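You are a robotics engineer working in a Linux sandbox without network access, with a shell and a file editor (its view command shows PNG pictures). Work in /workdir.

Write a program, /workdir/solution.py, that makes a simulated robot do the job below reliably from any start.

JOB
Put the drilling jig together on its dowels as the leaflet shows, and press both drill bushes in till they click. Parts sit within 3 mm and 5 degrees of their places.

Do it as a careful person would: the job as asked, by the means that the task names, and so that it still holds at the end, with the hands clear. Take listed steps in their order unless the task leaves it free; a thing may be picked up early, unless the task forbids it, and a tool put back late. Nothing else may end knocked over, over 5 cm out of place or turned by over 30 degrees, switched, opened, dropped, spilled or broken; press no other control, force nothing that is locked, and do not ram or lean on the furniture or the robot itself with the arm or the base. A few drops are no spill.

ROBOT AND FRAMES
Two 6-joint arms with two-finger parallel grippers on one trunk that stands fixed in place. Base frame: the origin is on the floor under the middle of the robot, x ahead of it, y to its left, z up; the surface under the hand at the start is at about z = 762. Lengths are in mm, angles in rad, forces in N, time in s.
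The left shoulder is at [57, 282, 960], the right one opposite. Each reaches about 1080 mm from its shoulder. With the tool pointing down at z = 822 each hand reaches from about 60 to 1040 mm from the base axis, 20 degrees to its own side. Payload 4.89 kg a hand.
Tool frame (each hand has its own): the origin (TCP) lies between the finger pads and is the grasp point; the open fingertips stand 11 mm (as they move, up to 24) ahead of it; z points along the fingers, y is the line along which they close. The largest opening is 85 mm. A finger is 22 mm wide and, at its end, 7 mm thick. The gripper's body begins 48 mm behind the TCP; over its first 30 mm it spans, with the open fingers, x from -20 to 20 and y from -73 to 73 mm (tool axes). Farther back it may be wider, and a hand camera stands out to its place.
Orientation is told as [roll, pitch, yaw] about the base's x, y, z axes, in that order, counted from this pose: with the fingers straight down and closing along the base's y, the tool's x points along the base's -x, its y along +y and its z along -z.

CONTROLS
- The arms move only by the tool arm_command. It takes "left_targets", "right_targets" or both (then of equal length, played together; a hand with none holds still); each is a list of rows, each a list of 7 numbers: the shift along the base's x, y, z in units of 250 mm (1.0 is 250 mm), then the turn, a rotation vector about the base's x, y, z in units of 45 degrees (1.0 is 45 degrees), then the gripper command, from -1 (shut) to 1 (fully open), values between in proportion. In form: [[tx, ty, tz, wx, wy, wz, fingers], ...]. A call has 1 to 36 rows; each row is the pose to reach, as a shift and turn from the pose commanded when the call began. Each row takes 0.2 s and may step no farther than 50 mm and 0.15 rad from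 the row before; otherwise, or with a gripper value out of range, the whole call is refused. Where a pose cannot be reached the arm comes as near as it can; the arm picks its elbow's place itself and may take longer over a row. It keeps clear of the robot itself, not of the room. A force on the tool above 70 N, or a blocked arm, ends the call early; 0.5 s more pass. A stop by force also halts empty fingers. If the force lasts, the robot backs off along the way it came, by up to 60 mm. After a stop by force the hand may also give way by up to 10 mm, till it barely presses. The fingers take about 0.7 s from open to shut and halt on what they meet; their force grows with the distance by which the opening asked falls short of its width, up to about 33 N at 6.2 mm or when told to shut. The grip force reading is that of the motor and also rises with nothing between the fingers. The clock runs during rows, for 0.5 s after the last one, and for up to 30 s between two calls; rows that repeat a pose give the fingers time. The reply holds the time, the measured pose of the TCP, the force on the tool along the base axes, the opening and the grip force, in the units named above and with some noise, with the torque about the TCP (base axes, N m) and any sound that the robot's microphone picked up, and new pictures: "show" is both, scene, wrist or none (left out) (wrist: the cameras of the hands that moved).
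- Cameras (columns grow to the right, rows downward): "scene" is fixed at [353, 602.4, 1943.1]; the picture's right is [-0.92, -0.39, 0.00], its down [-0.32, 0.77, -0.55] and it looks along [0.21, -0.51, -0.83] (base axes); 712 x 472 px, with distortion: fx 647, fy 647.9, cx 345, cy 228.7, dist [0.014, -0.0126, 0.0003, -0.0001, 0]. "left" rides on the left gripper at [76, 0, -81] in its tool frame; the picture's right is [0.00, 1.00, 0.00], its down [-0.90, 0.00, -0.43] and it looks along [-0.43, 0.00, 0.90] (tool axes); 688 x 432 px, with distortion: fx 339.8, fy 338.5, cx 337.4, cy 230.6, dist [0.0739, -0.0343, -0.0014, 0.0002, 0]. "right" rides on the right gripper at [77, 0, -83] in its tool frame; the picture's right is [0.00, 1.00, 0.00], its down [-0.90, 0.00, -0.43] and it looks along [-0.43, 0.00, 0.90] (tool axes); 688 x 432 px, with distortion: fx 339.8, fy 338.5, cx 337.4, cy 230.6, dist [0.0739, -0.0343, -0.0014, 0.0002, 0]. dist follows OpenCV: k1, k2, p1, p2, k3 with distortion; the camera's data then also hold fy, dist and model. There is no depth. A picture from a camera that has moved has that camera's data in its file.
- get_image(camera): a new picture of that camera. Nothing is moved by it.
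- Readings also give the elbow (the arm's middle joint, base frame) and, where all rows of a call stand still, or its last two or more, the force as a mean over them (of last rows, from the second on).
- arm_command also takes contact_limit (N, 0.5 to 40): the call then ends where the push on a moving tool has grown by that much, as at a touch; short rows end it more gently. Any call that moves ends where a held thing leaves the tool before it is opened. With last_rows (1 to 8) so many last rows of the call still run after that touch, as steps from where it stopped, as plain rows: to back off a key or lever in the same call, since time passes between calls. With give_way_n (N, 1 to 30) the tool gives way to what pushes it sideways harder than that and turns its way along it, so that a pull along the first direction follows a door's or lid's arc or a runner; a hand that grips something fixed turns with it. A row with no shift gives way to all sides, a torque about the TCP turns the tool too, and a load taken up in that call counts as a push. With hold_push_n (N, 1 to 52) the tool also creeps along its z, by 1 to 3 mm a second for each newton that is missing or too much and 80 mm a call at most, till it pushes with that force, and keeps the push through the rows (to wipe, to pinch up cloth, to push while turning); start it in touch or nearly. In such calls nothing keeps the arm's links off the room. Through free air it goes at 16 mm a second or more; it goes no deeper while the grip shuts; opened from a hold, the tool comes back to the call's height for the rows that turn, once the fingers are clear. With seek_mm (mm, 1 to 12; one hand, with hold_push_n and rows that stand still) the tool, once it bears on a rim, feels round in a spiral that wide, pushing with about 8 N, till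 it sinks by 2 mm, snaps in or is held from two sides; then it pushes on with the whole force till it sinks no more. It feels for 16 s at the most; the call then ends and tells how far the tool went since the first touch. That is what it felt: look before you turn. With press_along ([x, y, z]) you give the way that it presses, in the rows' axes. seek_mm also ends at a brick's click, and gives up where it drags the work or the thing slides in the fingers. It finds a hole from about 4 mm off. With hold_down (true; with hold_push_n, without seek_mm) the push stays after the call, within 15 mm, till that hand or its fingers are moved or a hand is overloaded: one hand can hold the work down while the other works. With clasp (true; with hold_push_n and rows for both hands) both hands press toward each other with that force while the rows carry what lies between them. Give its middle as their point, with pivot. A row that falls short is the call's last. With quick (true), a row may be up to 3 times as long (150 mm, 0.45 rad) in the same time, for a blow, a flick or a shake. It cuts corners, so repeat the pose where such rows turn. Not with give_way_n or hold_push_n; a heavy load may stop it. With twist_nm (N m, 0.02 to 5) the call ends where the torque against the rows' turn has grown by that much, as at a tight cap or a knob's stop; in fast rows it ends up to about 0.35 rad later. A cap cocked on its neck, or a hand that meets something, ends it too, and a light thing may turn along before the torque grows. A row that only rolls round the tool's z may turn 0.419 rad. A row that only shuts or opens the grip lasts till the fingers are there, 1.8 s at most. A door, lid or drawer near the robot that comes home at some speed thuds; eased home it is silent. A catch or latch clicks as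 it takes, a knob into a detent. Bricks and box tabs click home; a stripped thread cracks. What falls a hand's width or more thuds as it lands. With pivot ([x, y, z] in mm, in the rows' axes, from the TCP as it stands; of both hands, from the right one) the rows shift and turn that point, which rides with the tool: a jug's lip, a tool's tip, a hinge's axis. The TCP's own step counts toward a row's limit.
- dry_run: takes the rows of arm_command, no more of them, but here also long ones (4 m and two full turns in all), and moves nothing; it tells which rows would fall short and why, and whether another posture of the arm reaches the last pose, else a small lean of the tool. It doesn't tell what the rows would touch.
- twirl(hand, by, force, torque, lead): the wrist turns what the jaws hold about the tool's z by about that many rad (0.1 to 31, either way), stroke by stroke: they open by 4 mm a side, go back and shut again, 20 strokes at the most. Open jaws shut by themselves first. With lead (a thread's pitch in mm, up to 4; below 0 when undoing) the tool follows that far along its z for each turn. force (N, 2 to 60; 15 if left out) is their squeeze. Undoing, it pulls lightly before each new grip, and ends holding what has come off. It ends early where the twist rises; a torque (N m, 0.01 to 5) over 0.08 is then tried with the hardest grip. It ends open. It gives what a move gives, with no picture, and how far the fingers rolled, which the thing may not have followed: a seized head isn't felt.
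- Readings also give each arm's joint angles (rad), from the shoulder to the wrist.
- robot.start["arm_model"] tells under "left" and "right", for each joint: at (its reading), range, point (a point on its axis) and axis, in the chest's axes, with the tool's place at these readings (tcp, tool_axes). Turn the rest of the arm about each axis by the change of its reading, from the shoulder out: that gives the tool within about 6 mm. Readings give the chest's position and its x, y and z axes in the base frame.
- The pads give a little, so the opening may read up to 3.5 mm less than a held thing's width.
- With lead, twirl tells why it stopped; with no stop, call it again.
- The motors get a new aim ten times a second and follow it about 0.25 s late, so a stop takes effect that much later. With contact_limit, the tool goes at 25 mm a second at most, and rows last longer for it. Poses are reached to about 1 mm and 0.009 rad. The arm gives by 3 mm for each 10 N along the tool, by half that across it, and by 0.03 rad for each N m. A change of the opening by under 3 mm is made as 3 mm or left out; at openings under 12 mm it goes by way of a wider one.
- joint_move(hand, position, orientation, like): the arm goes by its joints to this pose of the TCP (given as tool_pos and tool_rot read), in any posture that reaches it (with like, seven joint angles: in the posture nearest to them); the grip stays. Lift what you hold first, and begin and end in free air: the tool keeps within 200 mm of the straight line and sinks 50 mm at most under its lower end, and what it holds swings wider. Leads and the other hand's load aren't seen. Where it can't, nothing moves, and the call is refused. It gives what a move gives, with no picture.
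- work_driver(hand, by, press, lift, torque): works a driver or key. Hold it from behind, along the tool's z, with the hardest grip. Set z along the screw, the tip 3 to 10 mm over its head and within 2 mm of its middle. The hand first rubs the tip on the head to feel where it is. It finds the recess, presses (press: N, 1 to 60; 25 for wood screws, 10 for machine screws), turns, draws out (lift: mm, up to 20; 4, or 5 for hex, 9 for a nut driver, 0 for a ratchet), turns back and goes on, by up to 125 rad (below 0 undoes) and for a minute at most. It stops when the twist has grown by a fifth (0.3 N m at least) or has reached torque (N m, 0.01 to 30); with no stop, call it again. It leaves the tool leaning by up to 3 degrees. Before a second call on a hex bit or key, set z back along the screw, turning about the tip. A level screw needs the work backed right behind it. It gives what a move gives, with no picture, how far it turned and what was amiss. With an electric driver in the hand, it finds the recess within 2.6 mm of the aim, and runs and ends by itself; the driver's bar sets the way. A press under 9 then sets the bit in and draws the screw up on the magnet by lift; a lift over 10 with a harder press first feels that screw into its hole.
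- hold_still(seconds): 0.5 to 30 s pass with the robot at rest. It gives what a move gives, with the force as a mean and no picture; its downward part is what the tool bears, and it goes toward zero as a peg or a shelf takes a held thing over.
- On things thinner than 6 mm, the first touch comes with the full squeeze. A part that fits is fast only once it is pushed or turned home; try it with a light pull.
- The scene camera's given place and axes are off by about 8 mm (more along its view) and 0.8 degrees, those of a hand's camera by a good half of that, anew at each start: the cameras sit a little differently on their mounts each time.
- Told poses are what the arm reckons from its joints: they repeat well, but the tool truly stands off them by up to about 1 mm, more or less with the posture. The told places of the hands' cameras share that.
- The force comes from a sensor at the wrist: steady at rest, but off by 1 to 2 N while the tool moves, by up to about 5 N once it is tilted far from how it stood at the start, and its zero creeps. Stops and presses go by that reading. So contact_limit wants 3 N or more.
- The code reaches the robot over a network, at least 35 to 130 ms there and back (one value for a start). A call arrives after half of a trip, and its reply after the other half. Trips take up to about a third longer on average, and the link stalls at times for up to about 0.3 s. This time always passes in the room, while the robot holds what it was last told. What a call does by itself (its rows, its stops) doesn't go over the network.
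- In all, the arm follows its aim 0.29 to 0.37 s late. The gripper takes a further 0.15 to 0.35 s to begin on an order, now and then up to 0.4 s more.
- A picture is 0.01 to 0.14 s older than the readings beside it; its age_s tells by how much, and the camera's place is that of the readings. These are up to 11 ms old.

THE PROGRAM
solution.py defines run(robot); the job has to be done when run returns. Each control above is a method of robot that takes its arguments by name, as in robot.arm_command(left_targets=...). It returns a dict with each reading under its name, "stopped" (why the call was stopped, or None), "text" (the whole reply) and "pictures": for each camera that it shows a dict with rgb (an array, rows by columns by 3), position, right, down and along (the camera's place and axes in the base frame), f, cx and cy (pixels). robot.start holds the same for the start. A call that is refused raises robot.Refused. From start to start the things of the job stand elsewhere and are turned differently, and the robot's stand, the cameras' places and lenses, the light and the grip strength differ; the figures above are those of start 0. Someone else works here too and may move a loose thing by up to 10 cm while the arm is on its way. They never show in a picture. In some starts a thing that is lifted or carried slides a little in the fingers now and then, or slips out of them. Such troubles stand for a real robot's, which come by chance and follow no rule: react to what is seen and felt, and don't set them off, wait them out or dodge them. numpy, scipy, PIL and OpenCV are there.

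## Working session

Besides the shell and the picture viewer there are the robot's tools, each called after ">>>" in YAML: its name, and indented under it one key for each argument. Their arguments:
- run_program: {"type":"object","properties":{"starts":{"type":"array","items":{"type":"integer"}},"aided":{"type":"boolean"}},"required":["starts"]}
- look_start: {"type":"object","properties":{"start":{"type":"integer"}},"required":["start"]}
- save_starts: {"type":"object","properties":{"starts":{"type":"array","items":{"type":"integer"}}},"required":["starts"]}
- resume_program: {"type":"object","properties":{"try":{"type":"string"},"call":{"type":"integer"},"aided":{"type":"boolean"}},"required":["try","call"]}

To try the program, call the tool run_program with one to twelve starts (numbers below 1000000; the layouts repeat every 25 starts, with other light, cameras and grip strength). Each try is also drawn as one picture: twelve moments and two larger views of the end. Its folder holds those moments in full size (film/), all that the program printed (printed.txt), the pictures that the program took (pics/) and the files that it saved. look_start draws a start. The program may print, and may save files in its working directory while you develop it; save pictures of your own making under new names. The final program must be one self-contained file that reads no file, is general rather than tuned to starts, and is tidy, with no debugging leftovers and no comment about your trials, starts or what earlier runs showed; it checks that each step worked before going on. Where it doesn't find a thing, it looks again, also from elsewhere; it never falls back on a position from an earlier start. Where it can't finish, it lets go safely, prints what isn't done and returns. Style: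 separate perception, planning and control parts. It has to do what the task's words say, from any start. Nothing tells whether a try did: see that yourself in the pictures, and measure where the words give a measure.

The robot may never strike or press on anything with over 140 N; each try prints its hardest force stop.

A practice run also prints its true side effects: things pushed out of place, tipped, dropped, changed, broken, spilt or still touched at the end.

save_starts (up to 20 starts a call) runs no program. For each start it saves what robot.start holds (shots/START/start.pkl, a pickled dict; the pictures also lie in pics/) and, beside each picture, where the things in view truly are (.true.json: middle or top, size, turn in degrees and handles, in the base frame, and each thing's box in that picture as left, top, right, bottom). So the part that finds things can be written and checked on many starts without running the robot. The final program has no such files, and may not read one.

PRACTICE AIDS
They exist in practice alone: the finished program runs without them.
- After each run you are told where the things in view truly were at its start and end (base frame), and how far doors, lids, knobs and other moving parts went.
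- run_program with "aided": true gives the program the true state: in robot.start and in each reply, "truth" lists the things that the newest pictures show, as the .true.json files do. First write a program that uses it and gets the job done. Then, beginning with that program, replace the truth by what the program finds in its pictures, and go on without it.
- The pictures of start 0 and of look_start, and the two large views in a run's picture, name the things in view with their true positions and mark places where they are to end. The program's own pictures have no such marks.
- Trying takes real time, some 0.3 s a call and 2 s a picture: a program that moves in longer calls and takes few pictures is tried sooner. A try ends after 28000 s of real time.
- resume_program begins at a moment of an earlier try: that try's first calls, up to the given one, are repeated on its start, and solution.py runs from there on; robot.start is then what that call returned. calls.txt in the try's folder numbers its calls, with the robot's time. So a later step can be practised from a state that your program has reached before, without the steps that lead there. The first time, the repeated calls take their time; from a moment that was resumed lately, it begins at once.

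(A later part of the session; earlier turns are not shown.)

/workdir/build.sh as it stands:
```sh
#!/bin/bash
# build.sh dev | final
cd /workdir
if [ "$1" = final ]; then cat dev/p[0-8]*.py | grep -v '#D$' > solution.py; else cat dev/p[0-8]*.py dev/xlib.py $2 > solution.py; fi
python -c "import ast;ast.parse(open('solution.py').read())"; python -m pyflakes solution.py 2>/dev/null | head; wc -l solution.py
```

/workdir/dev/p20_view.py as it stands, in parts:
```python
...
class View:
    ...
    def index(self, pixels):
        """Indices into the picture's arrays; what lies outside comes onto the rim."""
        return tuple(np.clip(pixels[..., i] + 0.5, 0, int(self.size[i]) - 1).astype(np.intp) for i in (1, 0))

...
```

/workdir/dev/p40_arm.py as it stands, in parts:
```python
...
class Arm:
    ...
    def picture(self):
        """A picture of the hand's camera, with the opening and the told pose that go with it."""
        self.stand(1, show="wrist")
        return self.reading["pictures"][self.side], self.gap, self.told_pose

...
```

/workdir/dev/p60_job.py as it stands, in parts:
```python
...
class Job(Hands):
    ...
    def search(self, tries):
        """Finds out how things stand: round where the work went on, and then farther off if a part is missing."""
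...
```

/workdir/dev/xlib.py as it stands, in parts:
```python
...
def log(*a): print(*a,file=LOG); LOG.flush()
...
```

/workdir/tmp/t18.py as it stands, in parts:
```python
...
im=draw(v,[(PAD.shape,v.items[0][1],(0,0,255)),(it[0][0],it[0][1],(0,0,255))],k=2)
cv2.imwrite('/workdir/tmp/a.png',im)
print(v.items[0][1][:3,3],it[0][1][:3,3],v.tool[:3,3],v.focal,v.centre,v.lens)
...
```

View /workdir/runs/027_start119/film.png

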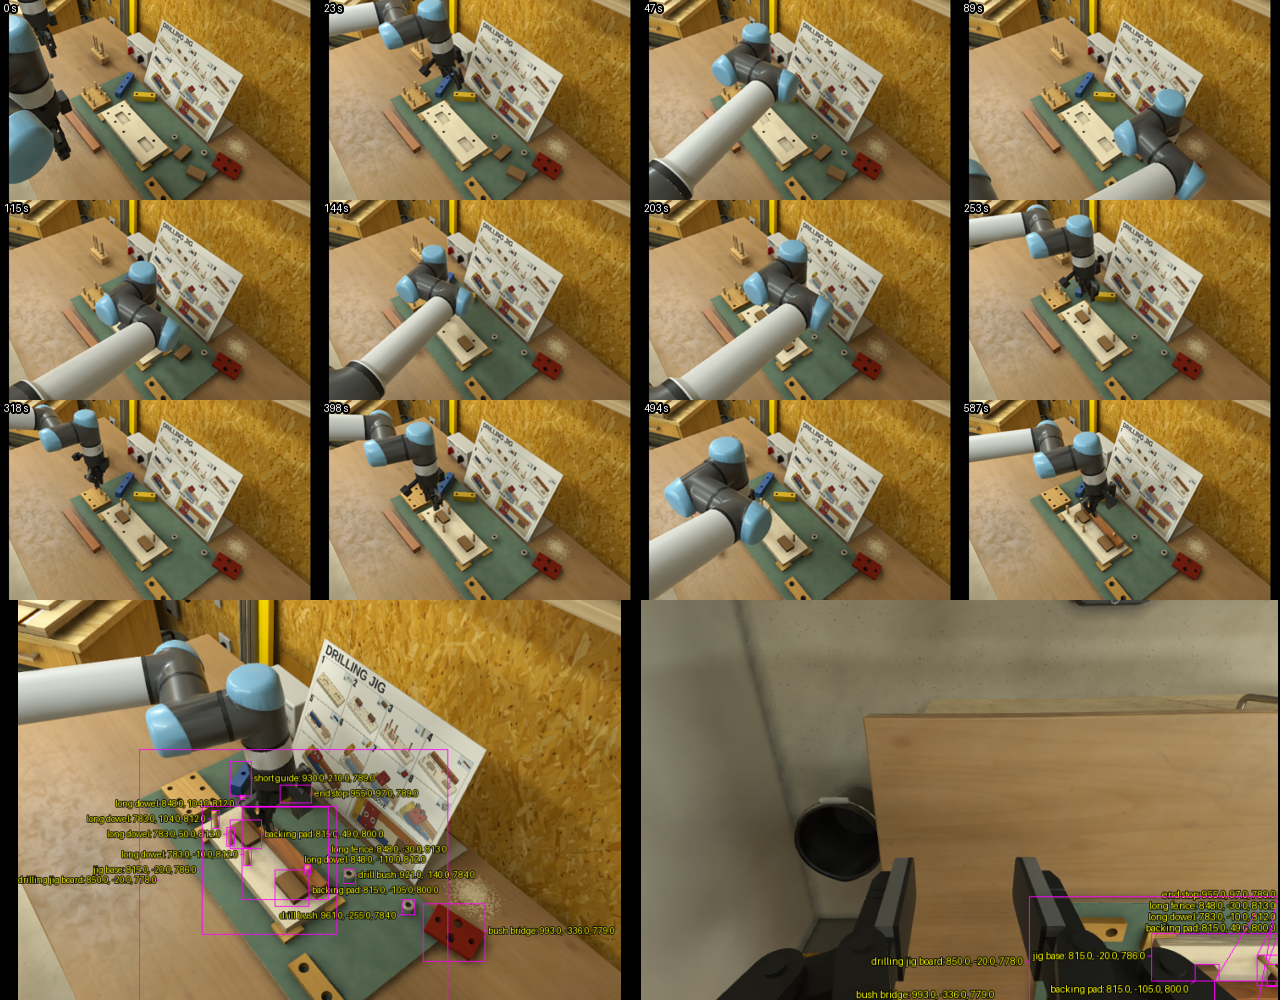

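```bash
cd /workdir; for d in runs/015* runs/016* runs/023* runs/026*; do grep -A2 "take bush bridge" $d/log.txt | grep -v "^--" | paste - - - | sed -E 's/take bush bridge//; s/cost.*merit [0-9.]+//; s/TRUE[^T]*T/T/; s/\[[^]]*\] at//; s/held sup.*/held/; s/TROUBLE the//' | sed "s/^/${d:5:3} ${d#*start} /" | tr -s ' \t' ' ' | cut -c1-170; done
```

```text
015 26 right lean 0 skew 0 w 58 [ 183.0 -297.0 -19.0] T0 gap 58.0 F [-0.4 -0.4 0.6] off [ 0.0 -0.5 -0.7 -0.1 -0.2 0.0] held
015 30 right lean 0 skew 0 w 58 [ 90.0 -203.0 -18.0] T0 gap 58.0 F [-0.9 -0.3 0.1] off [-0.3 -0.5 -0.2 -0.1 0.2 0.0] held
015 32 right lean 0 skew 0 w 58 [ 144.0 -225.0 -18.0] T0 gap 58.1 F [-0.4 -0.5 0.6] off [ 0.2 0.2 0.2 -0.0 -0.1 0.0] bush bridge slipped out of the fingers
015 32 right lean 0 skew 0 w 58 [ 143.0 -227.0 -18.0] T0 gap 58.1 F [-1.1 0.8 2.9] off [-0.3 0.4 -0.6 -0.1 -0.2 0.0] bush bridge slipped out of the fingers
015 32 right lean 0 skew 0 w 58 [ 144.0 -227.0 -18.0] T0 gap 58.1 F [-0.3 -0.2 0.3] off [ 0.0 -0.4 -0.3 0.1 -0.4 0.1] held
015 33 right lean 0 skew 0 w 58 [ 165.0 -275.0 -18.0] T0 gap 58.0 F [-0.5 0.6 0.0] off [-0.3 -0.5 0.0 -0.2 0.0 -0.1] held
015 37 right lean 0 skew 0 w 58 [ 181.0 -287.0 -18.0] T0 gap 58.0 F [-0.6 -1.1 0.5] off [ 0.1 -0.2 -0.0 0.1 0.1 0.1] bush bridge slipped out of the fingers
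015 37 right lean 0 skew 0 w 58 [ 156.0 -278.0 -18.0] T0 gap 58.0 F [-1.4 0.0 1.2] off [ 0.3 -0.2 -0.5 -0.0 0.1 0.3] held
015 41 right lean 0 skew 0 w 58 [ 152.0 -280.0 -18.0] T0 gap 58.1 F [-1.7 0.2 4.6] off [-0.1 -0.0 -0.1 -0.0 -0.1 -0.1] held
015 43 right lean 15 skew 0 w 58 [ 143.0 -225.0 -18.0] T0 gap 58.0 F [ 0.6 0.6 -0.5] off [ 0.0 0.6 -0.2 -0.1 -0.1 -0.3] held
015 44 right lean 5 skew 0 w 58 [ 178.0 -315.0 -20.0] T12 gap 58.0 F [-0.3 -0.0 0.6] off [ 0.3 -0.0 0.4 -0.2 0.3 -0.2] held
016 27 right lean 15 skew 0 w 58 [ 168.0 -275.0 -18.0] T0 gap 58.0 F [-0.1 0.7 0.7] off [-0.4 0.2 0.0 0.1 -0.2 0.0] held
016 29 right lean 0 skew 0 w 58 [ 130.0 -160.0 -18.0] T0 gap 57.9 F [-0.8 -1.6 1.9] off [-0.2 -0.2 -0.3 -0.1 0.0 -0.0] bush bridge slipped out of the fingers
016 29 right lean 0 skew 0 w 58 [ 131.0 -161.0 -18.0] T0 gap 57.9 F [-0.1 -1.3 -0.2] off [-0.3 0.1 -0.4 0.0 0.1 -0.0] held
016 35 right lean 30 skew 0 w 58 [ 144.0 -224.0 -18.0] T0 gap 58.0 F [ 0.9 0.0 -1.0] off [-0.5 0.1 0.1 0.2 -0.1 0.1] held
016 38 right lean 20 skew 0 w 58 [ 195.0 -281.0 -20.0] T11 gap 58.1 F [-0.6 0.2 1.5] off [ 0.0 -0.7 0.2 0.0 -0.3 0.0] held
016 40 right lean 4 skew 0 w 58 [ 192.0 -288.0 -20.0] T12 gap 58.0 F [-0.3 -0.3 1.6] off [-0.7 0.1 -0.2 0.2 -0.2 0.2] held
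016 47 right lean 15 skew 0 w 58 [ 158.0 -285.0 -18.0] T0 gap 58.1 F [-1.5 -0.9 0.1] off [ 0.1 0.9 -0.5 0.1 -0.0 -0.0] held
016 48 right lean 0 skew 0 w 58 [ 95.0 -250.0 -18.0] T0 gap 58.0 F [ 0.4 -1.4 1.9] off [-0.2 -0.2 -0.2 -0.1 -0.0 0.1] held
016 58 right lean 0 skew 0 w 58 [ 163.0 -274.0 -18.0] T0 gap 58.0 F [ 0.4 -0.7 -0.2] off [ 0.8 -0.2 0.1 -0.0 0.2 -0.3] held
016 75 right lean 0 skew 0 w 58 [ 145.0 -225.0 -18.0] T0 gap 58.1 F [ 0.2 -0.0 1.0] off [ 0.2 0.3 -0.1 0.1 -0.0 0.1] bush bridge slipped out of the fingers
016 75 right lean 0 skew 0 w 58 [ 145.0 -227.0 -18.0] T0 gap 58.1 F [ 0.4 -0.1 0.6] off [-0.0 0.3 -0.6 -0.0 -0.2 0.1] held
023 28 right lean 12 skew -0.2 w 58 [-101.0 -129.0 -19.0] T0 gap 0.0 F [-1.0 -0.8 0.2] off [ 0.4 2.6 -8.4 -0.8 -0.3 0.1] fingers didn't close on the bush bridge as they s
023 28 right lean 23 skew 0.2 w 58 [ -69.0 -128.0 -13.0] T12 gap 59.2 F [-0.5 -1.2 -1.3] off [-0.0 0.2 -0.1 0.2 0.1 -0.1] held
023 28 right lean 0 skew 0 w 58 [-240.0 -281.0 -30.0] T0 gap 58.1 F [-0.6 0.5 -0.7] off [ 0.3 0.2 -0.1 0.0 -0.0 0.0] held
023 78 right lean 12 skew -0.2 w 58 [-102.0 -129.0 -18.0] T0 gap 36.8 F [-14.6 0.3 10.8] off [ 0.5 -2.5 -4.9 0.1 0.2 1.1] fingers didn't close on the bush bridge as they 
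023 78 right lean 19 skew 0.2 w 58 [ -90.0 -128.0 -18.0] T0 gap 59.2 F [0.3 0.3 0.9] off [-0.2 0.3 -0.3 0.2 -0.0 0.0] bush bridge slipped out of the fingers
023 78 right lean 12 skew 0 w 58 [ -81.0 -142.0 -12.0] T12 gap 58.0 F [-0.1 0.8 0.6] off [ 0.2 0.3 -0.1 0.2 0.2 -0.2] held
023 81 right lean 20 skew 0.2 w 58 [ 189.0 -309.0 -19.0] T22 gap 59.7 F [ 2.3 -0.4 1.0] off [ 0.3 0.1 -0.4 0.2 0.1 0.0] held
023 81 right lean 0 skew 0 w 58 [ 141.0 -140.0 -18.0] T0 gap 58.1 F [ 0.7 -0.4 0.0] off [ 0.5 0.2 -0.6 0.3 -0.1 0.1] held
023 87 right lean 0 skew 0 w 58 [ 179.0 -288.0 -18.0] T0 gap 58.0 F [-0.4 0.0 0.0] off [ 0.5 0.3 -0.0 0.2 -0.2 -0.1] held
023 88 right lean 35 skew 0 w 58 [ 195.0 -281.0 -20.0] T11 gap 58.0 F [ 0.1 -0.5 1.1] off [ 0.0 -0.2 -0.2 0.2 -0.3 0.1] held
023 91 right lean 0 skew 0 w 58 [ 153.0 -281.0 -18.0] T0 gap 58.0 F [-1.5 0.9 1.6] off [ 0.1 0.0 -0.1 0.2 0.0 0.1] held
023 95 right lean 12 skew 0 w 58 [ 160.0 -320.0 -20.0] T11 gap 57.9 F [-0.9 -0.9 1.9] off [ 0.0 -0.2 -0.4 0.2 0.1 -0.2] held
023 99 right lean 0 skew 0 w 58 [ 142.0 -225.0 -18.0] T0 gap 58.1 F [-1.0 0.7 -0.3] off [ 0.3 -0.3 -0.2 -0.0 -0.2 0.0] held
026 101 right lean 0 skew 0 w 58 [ 184.0 -297.0 -18.0] gap 58.0 F [-1.0 0.1 0.6] off [-0.0 0.1 -0.3 0.3 0.0 0.3] held
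026 104 right lean 0 skew 0 w 58 [ 131.0 -161.0 -18.0] gap 58.1 F [-0.6 -0.9 1.0] off [ 0.1 -0.7 -0.2 -0.0 -0.1 -0.0] held
026 105 right lean 0 skew 0 w 58 [ 89.0 -203.0 -18.0] gap 58.0 F [0.3 1.0 1.7] off [ 0.4 0.1 -0.3 -0.1 -0.1 -0.2] held
026 107 right lean 0 skew 0 w 58 [ 144.0 -225.0 -18.0] gap 57.9 F [ 1.1 -0.3 2.3] off [-0.2 0.5 -0.7 0.3 -0.1 0.1] bush bridge slipped out of the fingers
026 107 right lean 0 skew 0 w 58 [ 144.0 -227.0 -18.0] gap 57.9 F [-0.4 0.3 -0.1] off [-0.4 -0.2 0.1 -0.1 0.2 0.0] held
026 110 right lean 30 skew 0 w 58 [ 144.0 -225.0 -18.0] gap 58.0 F [ 2.0 -0.6 0.7] off [-0.1 -0.0 -0.6 0.0 -0.0 -0.0] held
026 115 right lean 5 skew 0 w 58 [ 192.0 -288.0 -19.0] gap 58.0 F [0.4 0.9 0.0] off [ 0.7 -0.2 -0.2 0.0 -0.0 0.1] held
026 123 right lean 15 skew 0 w 58 [ 95.0 -250.0 -18.0] gap 58.0 F [-1.1 0.4 1.0] off [-0.2 0.1 -0.3 -0.1 0.1 0.3] held
```

```bash
cd /workdir; wc -l tmp/mc2.txt; grep -E "<|GAVE|rror|reach" tmp/mc2.txt | cut -c1-150; pkill -f mc.py; ./build.sh dev
```

```text
65 tmp/mc2.txt
201 L7 drill bush 2 [162. 347. -25.] cpu 90 |13 dragNone <TROUBLE no drag> + dragNone <TROUBLE no drag> + dragNone <TROUBLE no drag> + dragNone <TROUB
230 L14 backing pad 2 [174. 375.  -6.] cpu 138 |1 dragNone <TROUBLE no drag> + dragNone <TROUBLE no drag> + dragNone <TROUBLE no drag> + dragNone <TRO
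2378 solution.py
```

>>> run_program:
  starts: [125,126,127,133,134,136,139,144]

```text
start 125: the program ran to its end; ended at 962 s after 464 calls; force stops 0; side effects: none; picture: runs/028_start125/film.png
truly, at the start (base frame, mm): backing pad middle [588.0, -177.0, 781.0], turned 20.0 degrees; backing pad middle [697.0, -350.0, 784.0], turned 142.0 degrees; long dowel middle [660.0, 210.0, 804.0], turned -90.0 degrees; long dowel middle [660.0, 168.0, 804.0], turned -90.0 degrees; long dowel middle [660.0, 126.0, 804.0], turned -90.0 degrees; long dowel middle [715.0, 210.0, 804.0], turned -90.0 degrees; long dowel middle [715.0, 168.0, 804.0], turned -90.0 degrees; long dowel middle [715.0, 126.0, 804.0], turned -90.0 degrees; long fence middle [865.0, -50.0, 789.0], turned -90.0 degrees; short guide middle [796.0, 228.0, 789.0], turned 119.0 degrees; end stop middle [813.0, -70.0, 789.0], turned -90.0 degrees; bush bridge middle [858.0, -295.0, 780.0], turned 0.0 degrees; drill bush middle [695.0, -282.0, 784.0], turned 81.0 degrees; drill bush middle [790.0, -408.0, 772.0], turned 2.0 degrees; jig base middle [715.0, -70.0, 786.0], turned -90.0 degrees; drilling jig board middle [750.0, -70.0, 778.0], turned -90.0 degrees
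truly, at the end (base frame, mm): backing pad middle [715.0, 1.0, 800.0], turned -90.0 degrees; backing pad middle [716.0, -154.0, 800.0], turned -90.0 degrees; long dowel middle [683.0, 54.0, 812.0], turned -105.0 degrees; long dowel middle [683.0, 0.0, 812.0], turned -33.0 degrees; long dowel middle [748.0, -160.0, 812.0], turned -146.0 degrees; long dowel middle [683.0, -60.0, 812.0], turned -122.0 degrees; long dowel middle [748.0, 55.0, 812.0], turned -47.0 degrees; long dowel middle [748.0, 1.0, 812.0], turned -34.0 degrees; long fence middle [747.0, -79.0, 813.0], turned -90.0 degrees; short guide middle [683.0, -30.0, 813.0], turned 90.0 degrees; end stop middle [716.0, 54.0, 813.0], turned -179.0 degrees; bush bridge middle [715.0, 1.0, 834.0], turned -90.0 degrees; drill bush middle [715.0, 17.0, 840.0], turned 102.0 degrees; drill bush middle [715.0, -15.0, 840.0], turned 62.0 degrees
truly, parts that move: extraction switch turns from 0 (shut) to 90 (open) degrees: 0 at the start, 0 to 0 on the way, 0 at the end; top bench drawer slides from 0 (shut) to 400 (open) mm: 0 at the start, 0 to 0 on the way, 0 at the end; drill power switch turns from 0 (shut) to 90 (open) degrees: 0 at the start, 0 to 0 on the way, 0 at the end
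Step 1: the backing pad slipped out of the fingers.
Step 2: the backing pad slipped out of the fingers.
Step 5: the dowel slipped out of the fingers.
The jig is put together.

start 126: the program ran to its end; ended at 907 s after 476 calls; force stops 0; side effects: none; picture: runs/028_start126/film.png
truly, at the start (base frame, mm): backing pad middle [673.0, -389.0, 781.0], turned -158.0 degrees; backing pad middle [715.0, -267.0, 784.0], turned 175.0 degrees; long dowel middle [660.0, 210.0, 804.0], turned -90.0 degrees; long dowel middle [660.0, 168.0, 804.0], turned -90.0 degrees; long dowel middle [660.0, 126.0, 804.0], turned -90.0 degrees; long dowel middle [715.0, 210.0, 804.0], turned -90.0 degrees; long dowel middle [715.0, 168.0, 804.0], turned -90.0 degrees; long dowel middle [715.0, 126.0, 804.0], turned -90.0 degrees; long fence middle [865.0, -50.0, 789.0], turned -90.0 degrees; short guide middle [565.0, 83.0, 775.0], turned 86.0 degrees; end stop middle [813.0, -70.0, 789.0], turned -90.0 degrees; bush bridge middle [898.0, -367.0, 780.0], turned 179.0 degrees; drill bush middle [777.0, -389.0, 773.0], turned 28.0 degrees; drill bush middle [864.0, -213.0, 784.0], turned 163.0 degrees; jig base middle [715.0, -70.0, 786.0], turned -90.0 degrees; drilling jig board middle [750.0, -70.0, 778.0], turned -90.0 degrees
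truly, at the end (base frame, mm): backing pad middle [716.0, 0.0, 800.0], turned -90.0 degrees; backing pad middle [716.0, -155.0, 800.0], turned -90.0 degrees; long dowel middle [684.0, 54.0, 812.0], turned -105.0 degrees; long dowel middle [749.0, 0.0, 812.0], turned -75.0 degrees; long dowel middle [749.0, -160.0, 812.0], turned -146.0 degrees; long dowel middle [684.0, 0.0, 812.0], turned -90.0 degrees; long dowel middle [684.0, -60.0, 812.0], turned -57.0 degrees; long dowel middle [749.0, 54.0, 812.0], turned -45.0 degrees; long fence middle [749.0, -80.0, 813.0], turned -90.0 degrees; short guide middle [684.0, -30.0, 813.0], turned 90.0 degrees; end stop middle [717.0, 53.0, 813.0], turned -180.0 degrees; bush bridge middle [716.0, 0.0, 834.0], turned -90.0 degrees; drill bush middle [716.0, 16.0, 840.0], turned 15.0 degrees; drill bush middle [716.0, -16.0, 840.0], turned -137.0 degrees
truly, parts that move: extraction switch turns from 0 (shut) to 90 (open) degrees: 0 at the start, 0 to 0 on the way, 0 at the end; drill power switch turns from 0 (shut) to 90 (open) degrees: 0 at the start, 0 to 0 on the way, 0 at the end
Step 12: the fingers didn't close on the bush bridge as they should.
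The jig is put together.

start 127: the program ran to its end; ended at 776 s after 420 calls; force stops 0; side effects: none; picture: runs/028_start127/film.png
truly, at the start (base frame, mm): backing pad middle [912.0, -99.0, 784.0], turned -101.0 degrees; backing pad middle [687.0, -245.0, 778.0], turned 89.0 degrees; long dowel middle [760.0, 310.0, 804.0], turned -90.0 degrees; long dowel middle [760.0, 268.0, 804.0], turned -90.0 degrees; long dowel middle [760.0, 226.0, 804.0], turned -90.0 degrees; long dowel middle [815.0, 310.0, 804.0], turned -90.0 degrees; long dowel middle [815.0, 268.0, 804.0], turned -90.0 degrees; long dowel middle [815.0, 226.0, 804.0], turned -90.0 degrees; long fence middle [965.0, 50.0, 789.0], turned -90.0 degrees; short guide middle [945.0, 330.0, 789.0], turned -74.0 degrees; end stop middle [860.0, -191.0, 789.0], turned 36.0 degrees; bush bridge middle [982.0, -246.0, 780.0], turned 125.0 degrees; drill bush middle [776.0, -178.0, 784.0], turned 144.0 degrees; drill bush middle [714.0, -49.0, 784.0], turned 36.0 degrees
truly, at the end (base frame, mm): backing pad middle [815.0, 100.0, 800.0], turned -90.0 degrees; backing pad middle [816.0, -55.0, 800.0], turned 90.0 degrees; long dowel middle [848.0, 154.0, 812.0], turned -165.0 degrees; long dowel middle [784.0, 40.0, 812.0], turned -105.0 degrees; long dowel middle [848.0, 100.0, 812.0], turned -30.0 degrees; long dowel middle [783.0, 100.0, 812.0], turned -150.0 degrees; long dowel middle [783.0, 154.0, 812.0], turned -105.0 degrees; long dowel middle [848.0, -60.0, 812.0], turned -86.0 degrees; long fence middle [848.0, 20.0, 813.0], turned -90.0 degrees; short guide middle [783.0, 70.0, 813.0], turned 91.0 degrees; end stop middle [816.0, 154.0, 813.0], turned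 1.0 degrees; bush bridge middle [816.0, 100.0, 834.0], turned 90.0 degrees; drill bush middle [816.0, 84.0, 840.0], turned -156.0 degrees; drill bush middle [816.0, 116.0, 840.0], turned 35.0 degrees
truly, parts that move: extraction switch turns from 0 (shut) to 90 (open) degrees: 0 at the start, 0 to 0 on the way, 0 at the end
The jig is put together.

start 133: the program ran to its end; ended at 738 s after 378 calls; force stops 0; side effects: none; picture: runs/028_start133/film.png
truly, at the start (base frame, mm): backing pad middle [860.0, -189.0, 784.0], turned 163.0 degrees; backing pad middle [846.0, -126.0, 784.0], turned 180.0 degrees; long dowel middle [660.0, 260.0, 804.0], turned -90.0 degrees; long dowel middle [660.0, 218.0, 804.0], turned -90.0 degrees; long dowel middle [660.0, 176.0, 804.0], turned -90.0 degrees; long dowel middle [715.0, 260.0, 804.0], turned -90.0 degrees; long dowel middle [715.0, 218.0, 804.0], turned -90.0 degrees; long dowel middle [715.0, 176.0, 804.0], turned -90.0 degrees; long fence middle [863.0, 64.0, 789.0], turned -90.0 degrees; short guide middle [813.0, 250.0, 789.0], turned -170.0 degrees; end stop middle [608.0, -148.0, 789.0], turned -100.0 degrees; bush bridge middle [879.0, -295.0, 780.0], turned 75.0 degrees; drill bush middle [587.0, 3.0, 772.0], turned 52.0 degrees; drill bush middle [796.0, -243.0, 784.0], turned -71.0 degrees; jig base middle [715.0, -20.0, 786.0], turned -90.0 degrees; drilling jig board middle [750.0, -20.0, 778.0], turned -90.0 degrees
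truly, at the end (base frame, mm): backing pad middle [715.0, -106.0, 800.0], turned -90.0 degrees; backing pad middle [715.0, 49.0, 800.0], turned -90.0 degrees; long dowel middle [683.0, 103.0, 812.0], turned -129.0 degrees; long dowel middle [683.0, 49.0, 812.0], turned -30.0 degrees; long dowel middle [748.0, -111.0, 812.0], turned -146.0 degrees; long dowel middle [683.0, -10.0, 812.0], turned -122.0 degrees; long dowel middle [748.0, 103.0, 812.0], turned -47.0 degrees; long dowel middle [748.0, 49.0, 812.0], turned -33.0 degrees; long fence middle [748.0, -31.0, 813.0], turned -90.0 degrees; short guide middle [683.0, 19.0, 813.0], turned 90.0 degrees; end stop middle [715.0, 103.0, 813.0], turned 0.0 degrees; bush bridge middle [715.0, 49.0, 834.0], turned 91.0 degrees; drill bush middle [715.0, 33.0, 840.0], turned 81.0 degrees; drill bush middle [715.0, 65.0, 840.0], turned -41.0 degrees
truly, parts that move: extraction switch turns from 0 (shut) to 90 (open) degrees: 0 at the start, 0 to 0 on the way, 0 at the end
Step 10: the short guide slipped out of the fingers.
The jig is put together.

start 134: the program ran to its end; ended at 744 s after 387 calls; force stops 0; side effects: none; picture: runs/028_start134/film.png
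truly, at the start (base frame, mm): backing pad middle [826.0, -236.0, 784.0], turned -161.0 degrees; backing pad middle [823.0, -322.0, 784.0], turned -137.0 degrees; long dowel middle [710.0, 260.0, 804.0], turned -90.0 degrees; long dowel middle [710.0, 218.0, 804.0], turned -90.0 degrees; long dowel middle [710.0, 176.0, 804.0], turned -90.0 degrees; long dowel middle [765.0, 260.0, 804.0], turned -90.0 degrees; long dowel middle [765.0, 218.0, 804.0], turned -90.0 degrees; long dowel middle [765.0, 176.0, 804.0], turned -90.0 degrees; long fence middle [915.0, 0.0, 789.0], turned -90.0 degrees; short guide middle [868.0, 249.0, 789.0], turned 2.0 degrees; end stop middle [857.0, 118.0, 789.0], turned -83.0 degrees; bush bridge middle [909.0, -192.0, 780.0], turned -170.0 degrees; drill bush middle [662.0, -198.0, 784.0], turned 96.0 degrees; drill bush middle [656.0, -78.0, 784.0], turned 47.0 degrees; drill bit middle [900.0, 431.0, 826.0], turned -90.0 degrees; drill bit middle [900.0, 483.0, 826.0], turned -90.0 degrees
truly, at the end (base frame, mm): backing pad middle [766.0, 49.0, 800.0], turned -90.0 degrees; backing pad middle [766.0, -105.0, 800.0], turned -90.0 degrees; long dowel middle [733.0, 104.0, 812.0], turned -105.0 degrees; long dowel middle [733.0, 50.0, 812.0], turned -33.0 degrees; long dowel middle [798.0, -110.0, 812.0], turned -148.0 degrees; long dowel middle [733.0, -10.0, 812.0], turned -123.0 degrees; long dowel middle [798.0, 104.0, 812.0], turned -45.0 degrees; long dowel middle [798.0, 50.0, 812.0], turned -33.0 degrees; long fence middle [798.0, -31.0, 813.0], turned -90.0 degrees; short guide middle [734.0, 20.0, 813.0], turned -90.0 degrees; end stop middle [766.0, 104.0, 813.0], turned 1.0 degrees; bush bridge middle [765.0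, 51.0, 834.0], turned -90.0 degrees; drill bush middle [765.0, 35.0, 840.0], turned 155.0 degrees; drill bush middle [765.0, 67.0, 840.0], turned 60.0 degrees
truly, parts that move: extraction switch turns from 0 (shut) to 90 (open) degrees: 0 at the start, 0 to 0 on the way, 0 at the end
The jig is put together.

start 136: the program ran to its end; ended at 685 s after 378 calls; force stops 0; side effects: none; picture: runs/028_start136/film.png
truly, at the start (base frame, mm): backing pad middle [703.0, -222.0, 784.0], turned 21.0 degrees; backing pad middle [762.0, -322.0, 784.0], turned -84.0 degrees; long dowel middle [660.0, 260.0, 804.0], turned -90.0 degrees; long dowel middle [660.0, 218.0, 804.0], turned -90.0 degrees; long dowel middle [660.0, 176.0, 804.0], turned -90.0 degrees; long dowel middle [715.0, 260.0, 804.0], turned -90.0 degrees; long dowel middle [715.0, 218.0, 804.0], turned -90.0 degrees; long dowel middle [715.0, 176.0, 804.0], turned -90.0 degrees; long fence middle [865.0, 0.0, 789.0], turned -90.0 degrees; short guide middle [852.0, 282.0, 789.0], turned 155.0 degrees; end stop middle [590.0, -102.0, 787.0], turned 5.0 degrees; bush bridge middle [835.0, -171.0, 780.0], turned -95.0 degrees; drill bush middle [591.0, -25.0, 773.0], turned 86.0 degrees; drill bush middle [615.0, -201.0, 784.0], turned 67.0 degrees; drill bit middle [850.0, 431.0, 826.0], turned -90.0 degrees; drill bit middle [850.0, 483.0, 826.0], turned -90.0 degrees
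truly, at the end (base frame, mm): backing pad middle [716.0, 49.0, 800.0], turned 90.0 degrees; backing pad middle [715.0, -105.0, 800.0], turned -90.0 degrees; long dowel middle [683.0, 49.0, 812.0], turned -30.0 degrees; long dowel middle [748.0, -111.0, 812.0], turned -149.0 degrees; long dowel middle [683.0, -11.0, 812.0], turned -121.0 degrees; long dowel middle [748.0, 103.0, 812.0], turned -30.0 degrees; long dowel middle [748.0, 49.0, 812.0], turned -30.0 degrees; long fence middle [748.0, -30.0, 813.0], turned -90.0 degrees; short guide middle [683.0, 19.0, 813.0], turned 91.0 degrees; end stop middle [715.0, 103.0, 813.0], turned 0.0 degrees; bush bridge middle [716.0, 50.0, 834.0], turned -90.0 degrees; drill bush middle [716.0, 34.0, 840.0], turned 54.0 degrees; drill bush middle [716.0, 66.0, 840.0], turned 93.0 degrees
truly, parts that move: extraction switch turns from 0 (shut) to 90 (open) degrees: 0 at the start, 0 to 0 on the way, 0 at the end; drill power switch turns from 0 (shut) to 90 (open) degrees: 0 at the start, 0 to 0 on the way, 0 at the end
The jig is put together.

start 139: the program ran to its end; ended at 776 s after 421 calls; force stops 0; side effects: none; picture: runs/028_start139/film.png
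truly, at the start (base frame, mm): backing pad middle [742.0, -288.0, 782.0], turned 82.0 degrees; backing pad middle [659.0, -111.0, 784.0], turned -180.0 degrees; long dowel middle [710.0, 310.0, 804.0], turned -90.0 degrees; long dowel middle [710.0, 268.0, 804.0], turned -90.0 degrees; long dowel middle [710.0, 226.0, 804.0], turned -90.0 degrees; long dowel middle [765.0, 310.0, 804.0], turned -90.0 degrees; long dowel middle [765.0, 268.0, 804.0], turned -90.0 degrees; long dowel middle [765.0, 226.0, 804.0], turned -90.0 degrees; long fence middle [915.0, 50.0, 789.0], turned -90.0 degrees; short guide middle [854.0, 285.0, 789.0], turned 11.0 degrees; end stop middle [870.0, 3.0, 789.0], turned -85.0 degrees; bush bridge middle [895.0, -235.0, 780.0], turned -42.0 degrees; drill bush middle [668.0, 45.0, 784.0], turned -35.0 degrees; drill bush middle [658.0, -185.0, 784.0], turned 163.0 degrees; jig base middle [765.0, 30.0, 786.0], turned -90.0 degrees; drilling jig board middle [800.0, 30.0, 778.0], turned -90.0 degrees
truly, at the end (base frame, mm): backing pad middle [766.0, 100.0, 800.0], turned -90.0 degrees; backing pad middle [766.0, -54.0, 800.0], turned -90.0 degrees; long dowel middle [733.0, 154.0, 812.0], turned -95.0 degrees; long dowel middle [733.0, 100.0, 812.0], turned -30.0 degrees; long dowel middle [733.0, 40.0, 812.0], turned -52.0 degrees; long dowel middle [798.0, 100.0, 812.0], turned -150.0 degrees; long dowel middle [798.0, 154.0, 812.0], turned -90.0 degrees; long dowel middle [798.0, -60.0, 812.0], turned -30.0 degrees; long fence middle [798.0, 21.0, 813.0], turned -90.0 degrees; short guide middle [734.0, 70.0, 813.0], turned -89.0 degrees; end stop middle [766.0, 154.0, 813.0], turned 0.0 degrees; bush bridge middle [766.0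, 100.0, 834.0], turned -90.0 degrees; drill bush middle [766.0, 116.0, 840.0], turned -36.0 degrees; drill bush middle [766.0, 84.0, 840.0], turned 103.0 degrees
truly, parts that move: extraction switch turns from 0 (shut) to 90 (open) degrees: 0 at the start, 0 to 0 on the way, 0 at the end
Step 8: the dowel slipped out of the fingers.
Step 11: the end stop slipped out of the fingers.
The jig is put together.

start 144: the program ran to its end; ended at 762 s after 415 calls; force stops 0; side effects: none; picture: runs/028_start144/film.png
truly, at the start (base frame, mm): backing pad middle [903.0, -207.0, 784.0], turned -173.0 degrees; backing pad middle [886.0, -295.0, 784.0], turned -67.0 degrees; long dowel middle [760.0, 260.0, 804.0], turned -90.0 degrees; long dowel middle [760.0, 218.0, 804.0], turned -90.0 degrees; long dowel middle [760.0, 176.0, 804.0], turned -90.0 degrees; long dowel middle [815.0, 260.0, 804.0], turned -90.0 degrees; long dowel middle [815.0, 218.0, 804.0], turned -90.0 degrees; long dowel middle [815.0, 176.0, 804.0], turned -90.0 degrees; long fence middle [665.0, 115.0, 775.0], turned -88.0 degrees; short guide middle [930.0, 210.0, 789.0], turned -149.0 degrees; end stop middle [955.0, 97.0, 789.0], turned 138.0 degrees; bush bridge middle [993.0, -335.0, 779.0], turned -160.0 degrees; drill bush middle [921.0, -140.0, 784.0], turned -18.0 degrees; drill bush middle [961.0, -255.0, 784.0], turned -69.0 degrees; drill bit middle [950.0, 431.0, 826.0], turned -90.0 degrees; drill bit middle [950.0, 483.0, 826.0], turned -90.0 degrees
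truly, at the end (base frame, mm): backing pad middle [815.0, 49.0, 800.0], turned -90.0 degrees; backing pad middle [815.0, -105.0, 800.0], turned -90.0 degrees; long dowel middle [848.0, 104.0, 812.0], turned -105.0 degrees; long dowel middle [848.0, 50.0, 812.0], turned -31.0 degrees; long dowel middle [848.0, -110.0, 812.0], turned -121.0 degrees; long dowel middle [783.0, 50.0, 812.0], turned -90.0 degrees; long dowel middle [783.0, -10.0, 812.0], turned -42.0 degrees; long dowel middle [783.0, 104.0, 812.0], turned -75.0 degrees; long fence middle [848.0, -31.0, 813.0], turned -90.0 degrees; short guide middle [783.0, 19.0, 813.0], turned 91.0 degrees; end stop middle [816.0, 104.0, 813.0], turned -180.0 degrees; bush bridge middle [815.0, 49.0, 834.0], turned -90.0 degrees; drill bush middle [815.0, 65.0, 840.0], turned -5.0 degrees; drill bush middle [815.0, 33.0, 840.0], turned -22.0 degrees
truly, parts that move: extraction switch turns from 0 (shut) to 90 (open) degrees: 0 at the start, 0 to 0 on the way, 0 at the end
The jig is put together.
```

```bash
cd /workdir; python tmp/brief.py 028; cat > tmp/last.py <<'EOF'
# last.py RUN_start ... : the last wrist picture(s) of each try
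import sys,glob,cv2,numpy as np
ims=[]
for r in sys.argv[1:]:
    P=sorted(p for p in glob.glob(f'/workdir/runs/{r}/pics/*') if p.endswith(('.png','.jpg')))
    im=cv2.imread(P[-2]); im=(255*(im/255.)**.75).astype(np.uint8)[::-1,::-1].copy(); cv2.putText(im,r,(8,22),0,.7,(255,255,255),2); ims.append(im)
n=min(len(ims),3)
while len(ims)%n: ims.append(ims[0]*0)
cv2.imwrite('/workdir/tmp/a.png',np.vstack([np.hstack(ims[i:i+n]) for i in range(0,len(ims),n)]))
EOF
ls runs/028_start136/pics | tail -4; python tmp/last.py 028_start136 026_start101; grep -A4 "^STEP 11 try 0" runs/028_start126/log.txt | cut -c1-200;  grep -A8 "^STEP 11 try 1" runs/028_start126/log.txt | cut -c1-200
```

```text
125 (L0) |0 <the backing pad slipped out of the fingers> + |1 <the backing pad slipped out of the fingers> + |4 <the dowel slipped out of the fingers> + |7 m9 p55:0 |12 m1 p55:1 |13 stop + m0 p55:1 END 961.5 MEM 437
126 (L1) |3 m0 |6 m-0 |7 + m9 p55:0 |9 stop + |11 <the fingers didn't close on the bush bridge as they should> + |12 p55:-0 |13 p55:-0 END 907.1 MEM 532
127 (L2) |2 S10 m10 p55:-0 |4 m0 |5 m9 p55:0 |7 m9 p55:-0 |12 p55:-0 |13 p55:0 END 776.0 MEM 369
133 (L8) |4 S0 |9 <the short guide slipped out of the fingers> + |12 slid[0.3,-0.0,-0.1,8.4] p55:0 |13 p55:1 END 738.4 MEM 382
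134 (L9) |2 S1 |7 m9 p55:0 |11 slid[-0.5,-0.0,1.9,3.8] |12 p55:0 |13 p55:0 END 743.7 MEM 370
136 (L11) |2 S0 |7 m-0 |12 m-0 p55:0 |13 p55:0 END 684.7 MEM 384
139 (L14) |0 S-1 |1 slid[-1.1,-0.1,2.8,-1.6] |4 m-0 |5 S0 |7 <the dowel slipped out of the fingers> + m9 p55:0 |10 <the end stop slipped out of the fingers> + |12 m1 p55:0 |13 m0 END 776.4 MEM 380
144 (L19) |4 m9 p55:-0 |6 m-0 |7 m9 p55:-0 |8 stop + |12 p55:0 |13 p55:0 END 761.7 MEM 367
421_left.json
421_left.png
423_left.json
423_left.png
STEP 11 try 0 t 739 call 377
  take bush bridge right lean 0 skew 0 w 58 cost 0.5 sup 0.88 merit 0.90 [ 0.7  0.0  0.2  0.0  0.0 -0.1] at [ 183.0 -298.0  -18.0] 
   gap 60.5 F [34.3 -4.0 18.4] off [-0.6  5.2 -3.0 -1.2  0.0 -0.1]
TROUBLE the fingers didn't close on the bush bridge as they should
STEP 11 try 1 t 753 call 384
STEP 11 try 1 t 753 call 384
   jig sup 0.81 n 33 [ 0.4  0.2  0.0 -0.0  0.0  0.1]
  stock bush bridge 0.91 0.91 [ 183.0 -297.0  -18.0]
  stock drill bush 0.62 0.58 [ 150.0 -143.0  -14.0]
  stock drill bush 0.71 0.72 [  62.0 -319.0  -25.0]
  take bush bridge right lean 0 skew 0 w 58 cost 0.7 sup 0.88 merit 0.90 [ 0.0  0.2 -0.0  0.1  0.1 -0.1] at [ 183.0 -297.0  -18.0] 
   gap 58.1 F [ 0.2  0.8 -0.5] off [ 0.2 -0.5 -0.2 -0.1 -0.0  0.1]
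   held sup 0.67 n 266 [-0.3 -0.0 -0.1 -0.0]   home True lean 0
   jig sup 0.74 n 698 [-0.2 -0.3  0.2  0.0 -0.0 -0.1]
```

View /workdir/tmp/a.png

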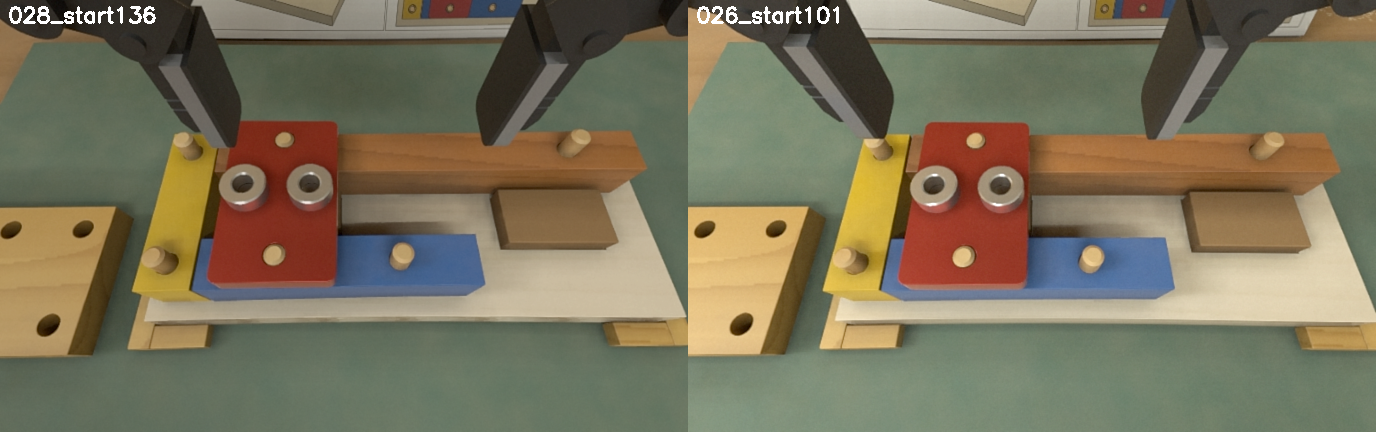

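```bash
cd /workdir/tmp; cat > margins.py <<'EOF'
import sys,re,glob,numpy as np,collections
N='pad pad dowel dowel dowel dowel dowel dowel fence guide stop bridge bush bush'.split()
D=collections.defaultdict(list); np.set_printoptions(precision=2,suppress=True,linewidth=200)
def vec(l): return np.array(re.search(r'\[(.*?)\]',l).group(1).split(),float)
for run in sys.argv[1:]:
  for d in sorted(glob.glob(f'/workdir/runs/{run}_start*')):
    last=None; tag=d.split('/')[-1][4:]
    for l in open(d+'/log.txt'):
        w=l.split()
        if not w: continue
        if w[0]=='STEP': k=N[int(w[1])]
        elif w[0]=='press': last=float(w[3])
        elif w[0]=='check':
            D['left',k].append((last,tag)); D['checksup',k].append((float(w[1]),tag)); D['checkoff',k].append((np.linalg.norm(vec(l)[:3]),tag)); D['checkn',k].append((int(w[3]),tag))
        elif w[0]=='held' and 'home True' in l: D['held',k].append((float(w[2]),tag))
        elif w[0]=='take': D['take',k].append((float(w[w.index('sup')+1]),tag))
        elif w[0]=='jig': D['jig','-'].append((float(w[2]),tag))
        elif w[0]=='final' and int(w[4])>40: D['final',N[int(w[1])]].append((float(w[2]),tag))
        elif w[0]=='spot': D['spot',w[-1+next(i for i,x in enumerate(w) if x[0]=='0' or x[0]=='1')]].append((float(next(x for x in w if x[0] in '01')),tag))
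for key in sorted(D):
    v=sorted(D[key]); print(f'{key[0]:9}{key[1]:7} n {len(v):3} med {v[len(v)//2][0]:.2f} low',' '.join(f'{x:.2f}' for x,_ in v[:4]),v[0][1],'high',' '.join(f'{x:.2f}' for x,_ in v[-3:]),v[-1][1])
EOF
python margins.py 023 026 028; cd ..; head -c 600 runs/028_start125/calls.txt; echo; grep -il "click\|snap" runs/028_start125/* 2>/dev/null; for d in runs/023* runs/026* runs/028*; do echo -n "$(grep -h 'press 55.*clicks' $d/log.txt | sed -E 's/.*clicks ([0-9]).*/\1/' | tr -d '\n') "; done
```

```text
checkn   bridge  n  23 med 126.00 low 116.00 116.00 116.00 118.00 start105 high 146.00 147.00 149.00 start88
checkn   bush    n  46 med 56.00 low 56.00 56.00 56.00 56.00 start101 high 59.00 60.00 60.00 start88
checkn   dowel   n 144 med 53.00 low 53.00 53.00 53.00 53.00 start101 high 54.00 54.00 54.00 start99
checkn   fence   n  23 med 85.00 low 76.00 78.00 80.00 80.00 start115 high 88.00 88.00 91.00 start78
checkn   guide   n  23 med 86.00 low 82.00 82.00 82.00 82.00 start105 high 96.00 98.00 98.00 start87
checkn   pad     n  48 med 70.00 low 68.00 68.00 69.00 69.00 start104 high 70.00 70.00 70.00 start99
checkn   stop    n  23 med 71.00 low 51.00 59.00 59.00 61.00 start87 high 75.00 80.00 80.00 start28
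checkoff bridge  n  23 med 0.45 low 0.10 0.14 0.20 0.22 start91 high 0.62 0.99 1.02 start123
checkoff bush    n  46 med 0.45 low 0.10 0.10 0.14 0.20 start133 high 0.77 0.79 0.80 start123
checkoff dowel   n 144 med 0.22 low 0.00 0.00 0.00 0.00 start101 high 0.58 0.73 0.76 start125
checkoff fence   n  23 med 0.44 low 0.14 0.14 0.32 0.32 start125 high 0.68 0.81 0.91 start81
checkoff guide   n  23 med 0.73 low 0.10 0.22 0.22 0.49 start123 high 0.99 1.03 1.03 start95
checkoff pad     n  48 med 0.46 low 0.10 0.17 0.17 0.17 start127 high 0.67 0.70 0.73 start134
checkoff stop    n  23 med 0.51 low 0.10 0.14 0.22 0.22 start87 high 0.87 0.93 0.95 start125
checksup bridge  n  23 med 0.94 low 0.84 0.87 0.88 0.91 start88 high 0.96 0.97 0.97 start87
checksup bush    n  46 med 0.84 low 0.71 0.76 0.76 0.76 start110 high 0.88 0.88 0.89 start101
checksup dowel   n 144 med 0.93 low 0.81 0.82 0.83 0.83 start133 high 0.98 0.99 0.99 start144
checksup fence   n  23 med 0.94 low 0.85 0.89 0.89 0.90 start88 high 0.96 0.96 0.98 start115
checksup guide   n  23 med 0.94 low 0.88 0.90 0.90 0.91 start136 high 0.96 0.97 0.97 start88
checksup pad     n  48 med 0.96 low 0.91 0.91 0.93 0.93 start81 high 0.97 0.98 0.98 start144
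checksup stop    n  23 med 0.95 low 0.91 0.93 0.93 0.94 start101 high 0.96 0.96 0.96 start99
final    bridge  n  23 med 0.89 low 0.78 0.81 0.84 0.85 start88 high 0.92 0.93 0.95 start107
final    bush    n  46 med 0.79 low 0.73 0.74 0.74 0.76 start125 high 0.81 0.81 0.82 start78
final    dowel   n  92 med 0.85 low 0.72 0.73 0.74 0.74 start134 high 0.98 0.98 0.99 start78
final    fence   n  23 med 0.87 low 0.77 0.79 0.79 0.81 start133 high 0.92 0.92 0.93 start91
final    guide   n  23 med 0.89 low 0.84 0.84 0.87 0.87 start125 high 0.92 0.92 0.93 start81
final    pad     n  35 med 0.83 low 0.53 0.55 0.56 0.58 start91 high 0.89 0.89 0.89 start87
final    stop    n  23 med 0.89 low 0.81 0.83 0.85 0.85 start28 high 0.92 0.94 0.94 start78
held     bridge  n  28 med 0.74 low 0.20 0.32 0.67 0.69 start81 high 0.86 0.91 0.91 start88
held     bush    n  46 med 0.78 low 0.57 0.61 0.67 0.68 start91 high 0.83 0.83 0.85 start107
held     dowel   n 144 med 0.93 low 0.75 0.80 0.82 0.83 start134 high 0.99 0.99 0.99 start95
held     fence   n  25 med 0.70 low 0.59 0.61 0.61 0.64 start134 high 0.80 0.82 0.83 start144
held     guide   n  24 med 0.91 low 0.82 0.82 0.84 0.87 start126 high 0.96 0.97 0.97 start78
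held     pad     n  52 med 0.89 low 0.25 0.25 0.76 0.77 start28 high 0.96 0.96 0.97 start139
held     stop    n  24 med 0.91 low 0.88 0.89 0.89 0.89 start28 high 0.93 0.93 0.94 start125
jig      -       n 712 med 0.88 low 0.56 0.61 0.62 0.66 start87 high 0.99 0.99 0.99 start81
left     bridge  n  23 med -0.10 low -0.60 -0.40 -0.40 -0.20 start105 high 0.50 0.50 0.50 start127
left     bush    n  46 med 0.10 low -0.30 -0.20 -0.20 -0.20 start123 high 0.70 0.90 0.90 start88
left     dowel   n 144 med 0.10 low -0.60 -0.50 -0.40 -0.40 start136 high 0.50 0.50 0.60 start28
left     fence   n  23 med -0.10 low -0.50 -0.40 -0.40 -0.20 start105 high 0.30 0.30 0.60 start139
left     guide   n  23 med 0.10 low -0.30 -0.30 -0.30 -0.20 start126 high 0.40 0.40 0.50 start110
left     pad     n  48 med 0.00 low -0.50 -0.50 -0.40 -0.40 start136 high 0.30 0.30 0.50 start88
left     stop    n  23 med -0.00 low -0.30 -0.20 -0.20 -0.20 start81 high 0.40 0.40 0.40 start95
spot     bridge  n  30 med 0.90 low 0.82 0.82 0.84 0.86 start119 high 0.95 0.95 0.95 start91
spot     bush    n  49 med 0.72 low 0.44 0.57 0.58 0.59 start125 high 0.81 0.82 0.83 start136
spot     dowel   n 147 med 0.55 low 0.37 0.39 0.39 0.43 start126 high 0.63 0.63 0.64 start28
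spot     fence   n  27 med 0.92 low 0.58 0.73 0.80 0.88 start119 high 0.94 0.94 0.95 start126
spot     guide   n  25 med 0.92 low 0.76 0.76 0.84 0.85 start126 high 0.94 0.95 0.96 start78
spot     pad     n  56 med 0.84 low 0.51 0.54 0.56 0.56 start28 high 0.90 0.90 0.90 start78
spot     stop    n  27 med 0.90 low 0.67 0.67 0.68 0.76 start28 high 0.93 0.93 0.93 start144
take     bridge  n  30 med 0.90 low 0.85 0.86 0.86 0.86 start115 high 0.91 0.92 0.93 start28
take     bush    n  57 med 0.66 low 0.31 0.38 0.46 0.47 start78 high 0.72 0.73 0.73 start136
take     dowel   n 146 med 0.56 low 0.36 0.39 0.39 0.41 start87 high 0.71 0.71 0.71 start99
take     fence   n  29 med 0.86 low 0.03 0.04 0.05 0.50 start87 high 0.90 0.90 0.90 start139
take     guide   n  28 med 0.89 low 0.82 0.82 0.82 0.83 start107 high 0.90 0.91 0.91 start78
take     pad     n  56 med 0.82 low 0.01 0.43 0.46 0.66 start81 high 0.85 0.85 0.86 start78
take     stop    n  26 med 0.89 low 0.82 0.87 0.87 0.88 start104 high 0.90 0.90 0.90 start95
1 2.3 s arm_command
2 5.2 s arm_command
3 6.2 s arm_command
4 8.2 s arm_command
5 9.2 s arm_command
6 12.6 s arm_command
7 13.6 s arm_command
8 18.9 s arm_command
9 20.0 s arm_command
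10 23.7 s arm_command
11 24.7 s arm_command
12 26.8 s arm_command
13 27.8 s arm_command
14 29.9 s arm_command
15 30.9 s arm_command
16 33.0 s arm_command
17 34.0 s arm_command
18 37.7 s arm_command
19 41.3 s arm_command
20 42.4 s arm_command
21 44.4 s arm_command
22 45.4 s arm_command
23 48.8 s arm_command
24 49.8 s arm_command
25 54.7 s arm_command
26 55.8 s arm_command
27 59.4 s arm_command
28 60.4 s arm_comman
runs/028_start125/log.txt
runs/028_start125/snaps.pkl
runs/028_start125/solution.py
runs/028_start125/views.pkl
11 1 11 1 1 1 11 11 11 1 1 11 1 11  11 11 11 11 11 11 11 1 11 
```

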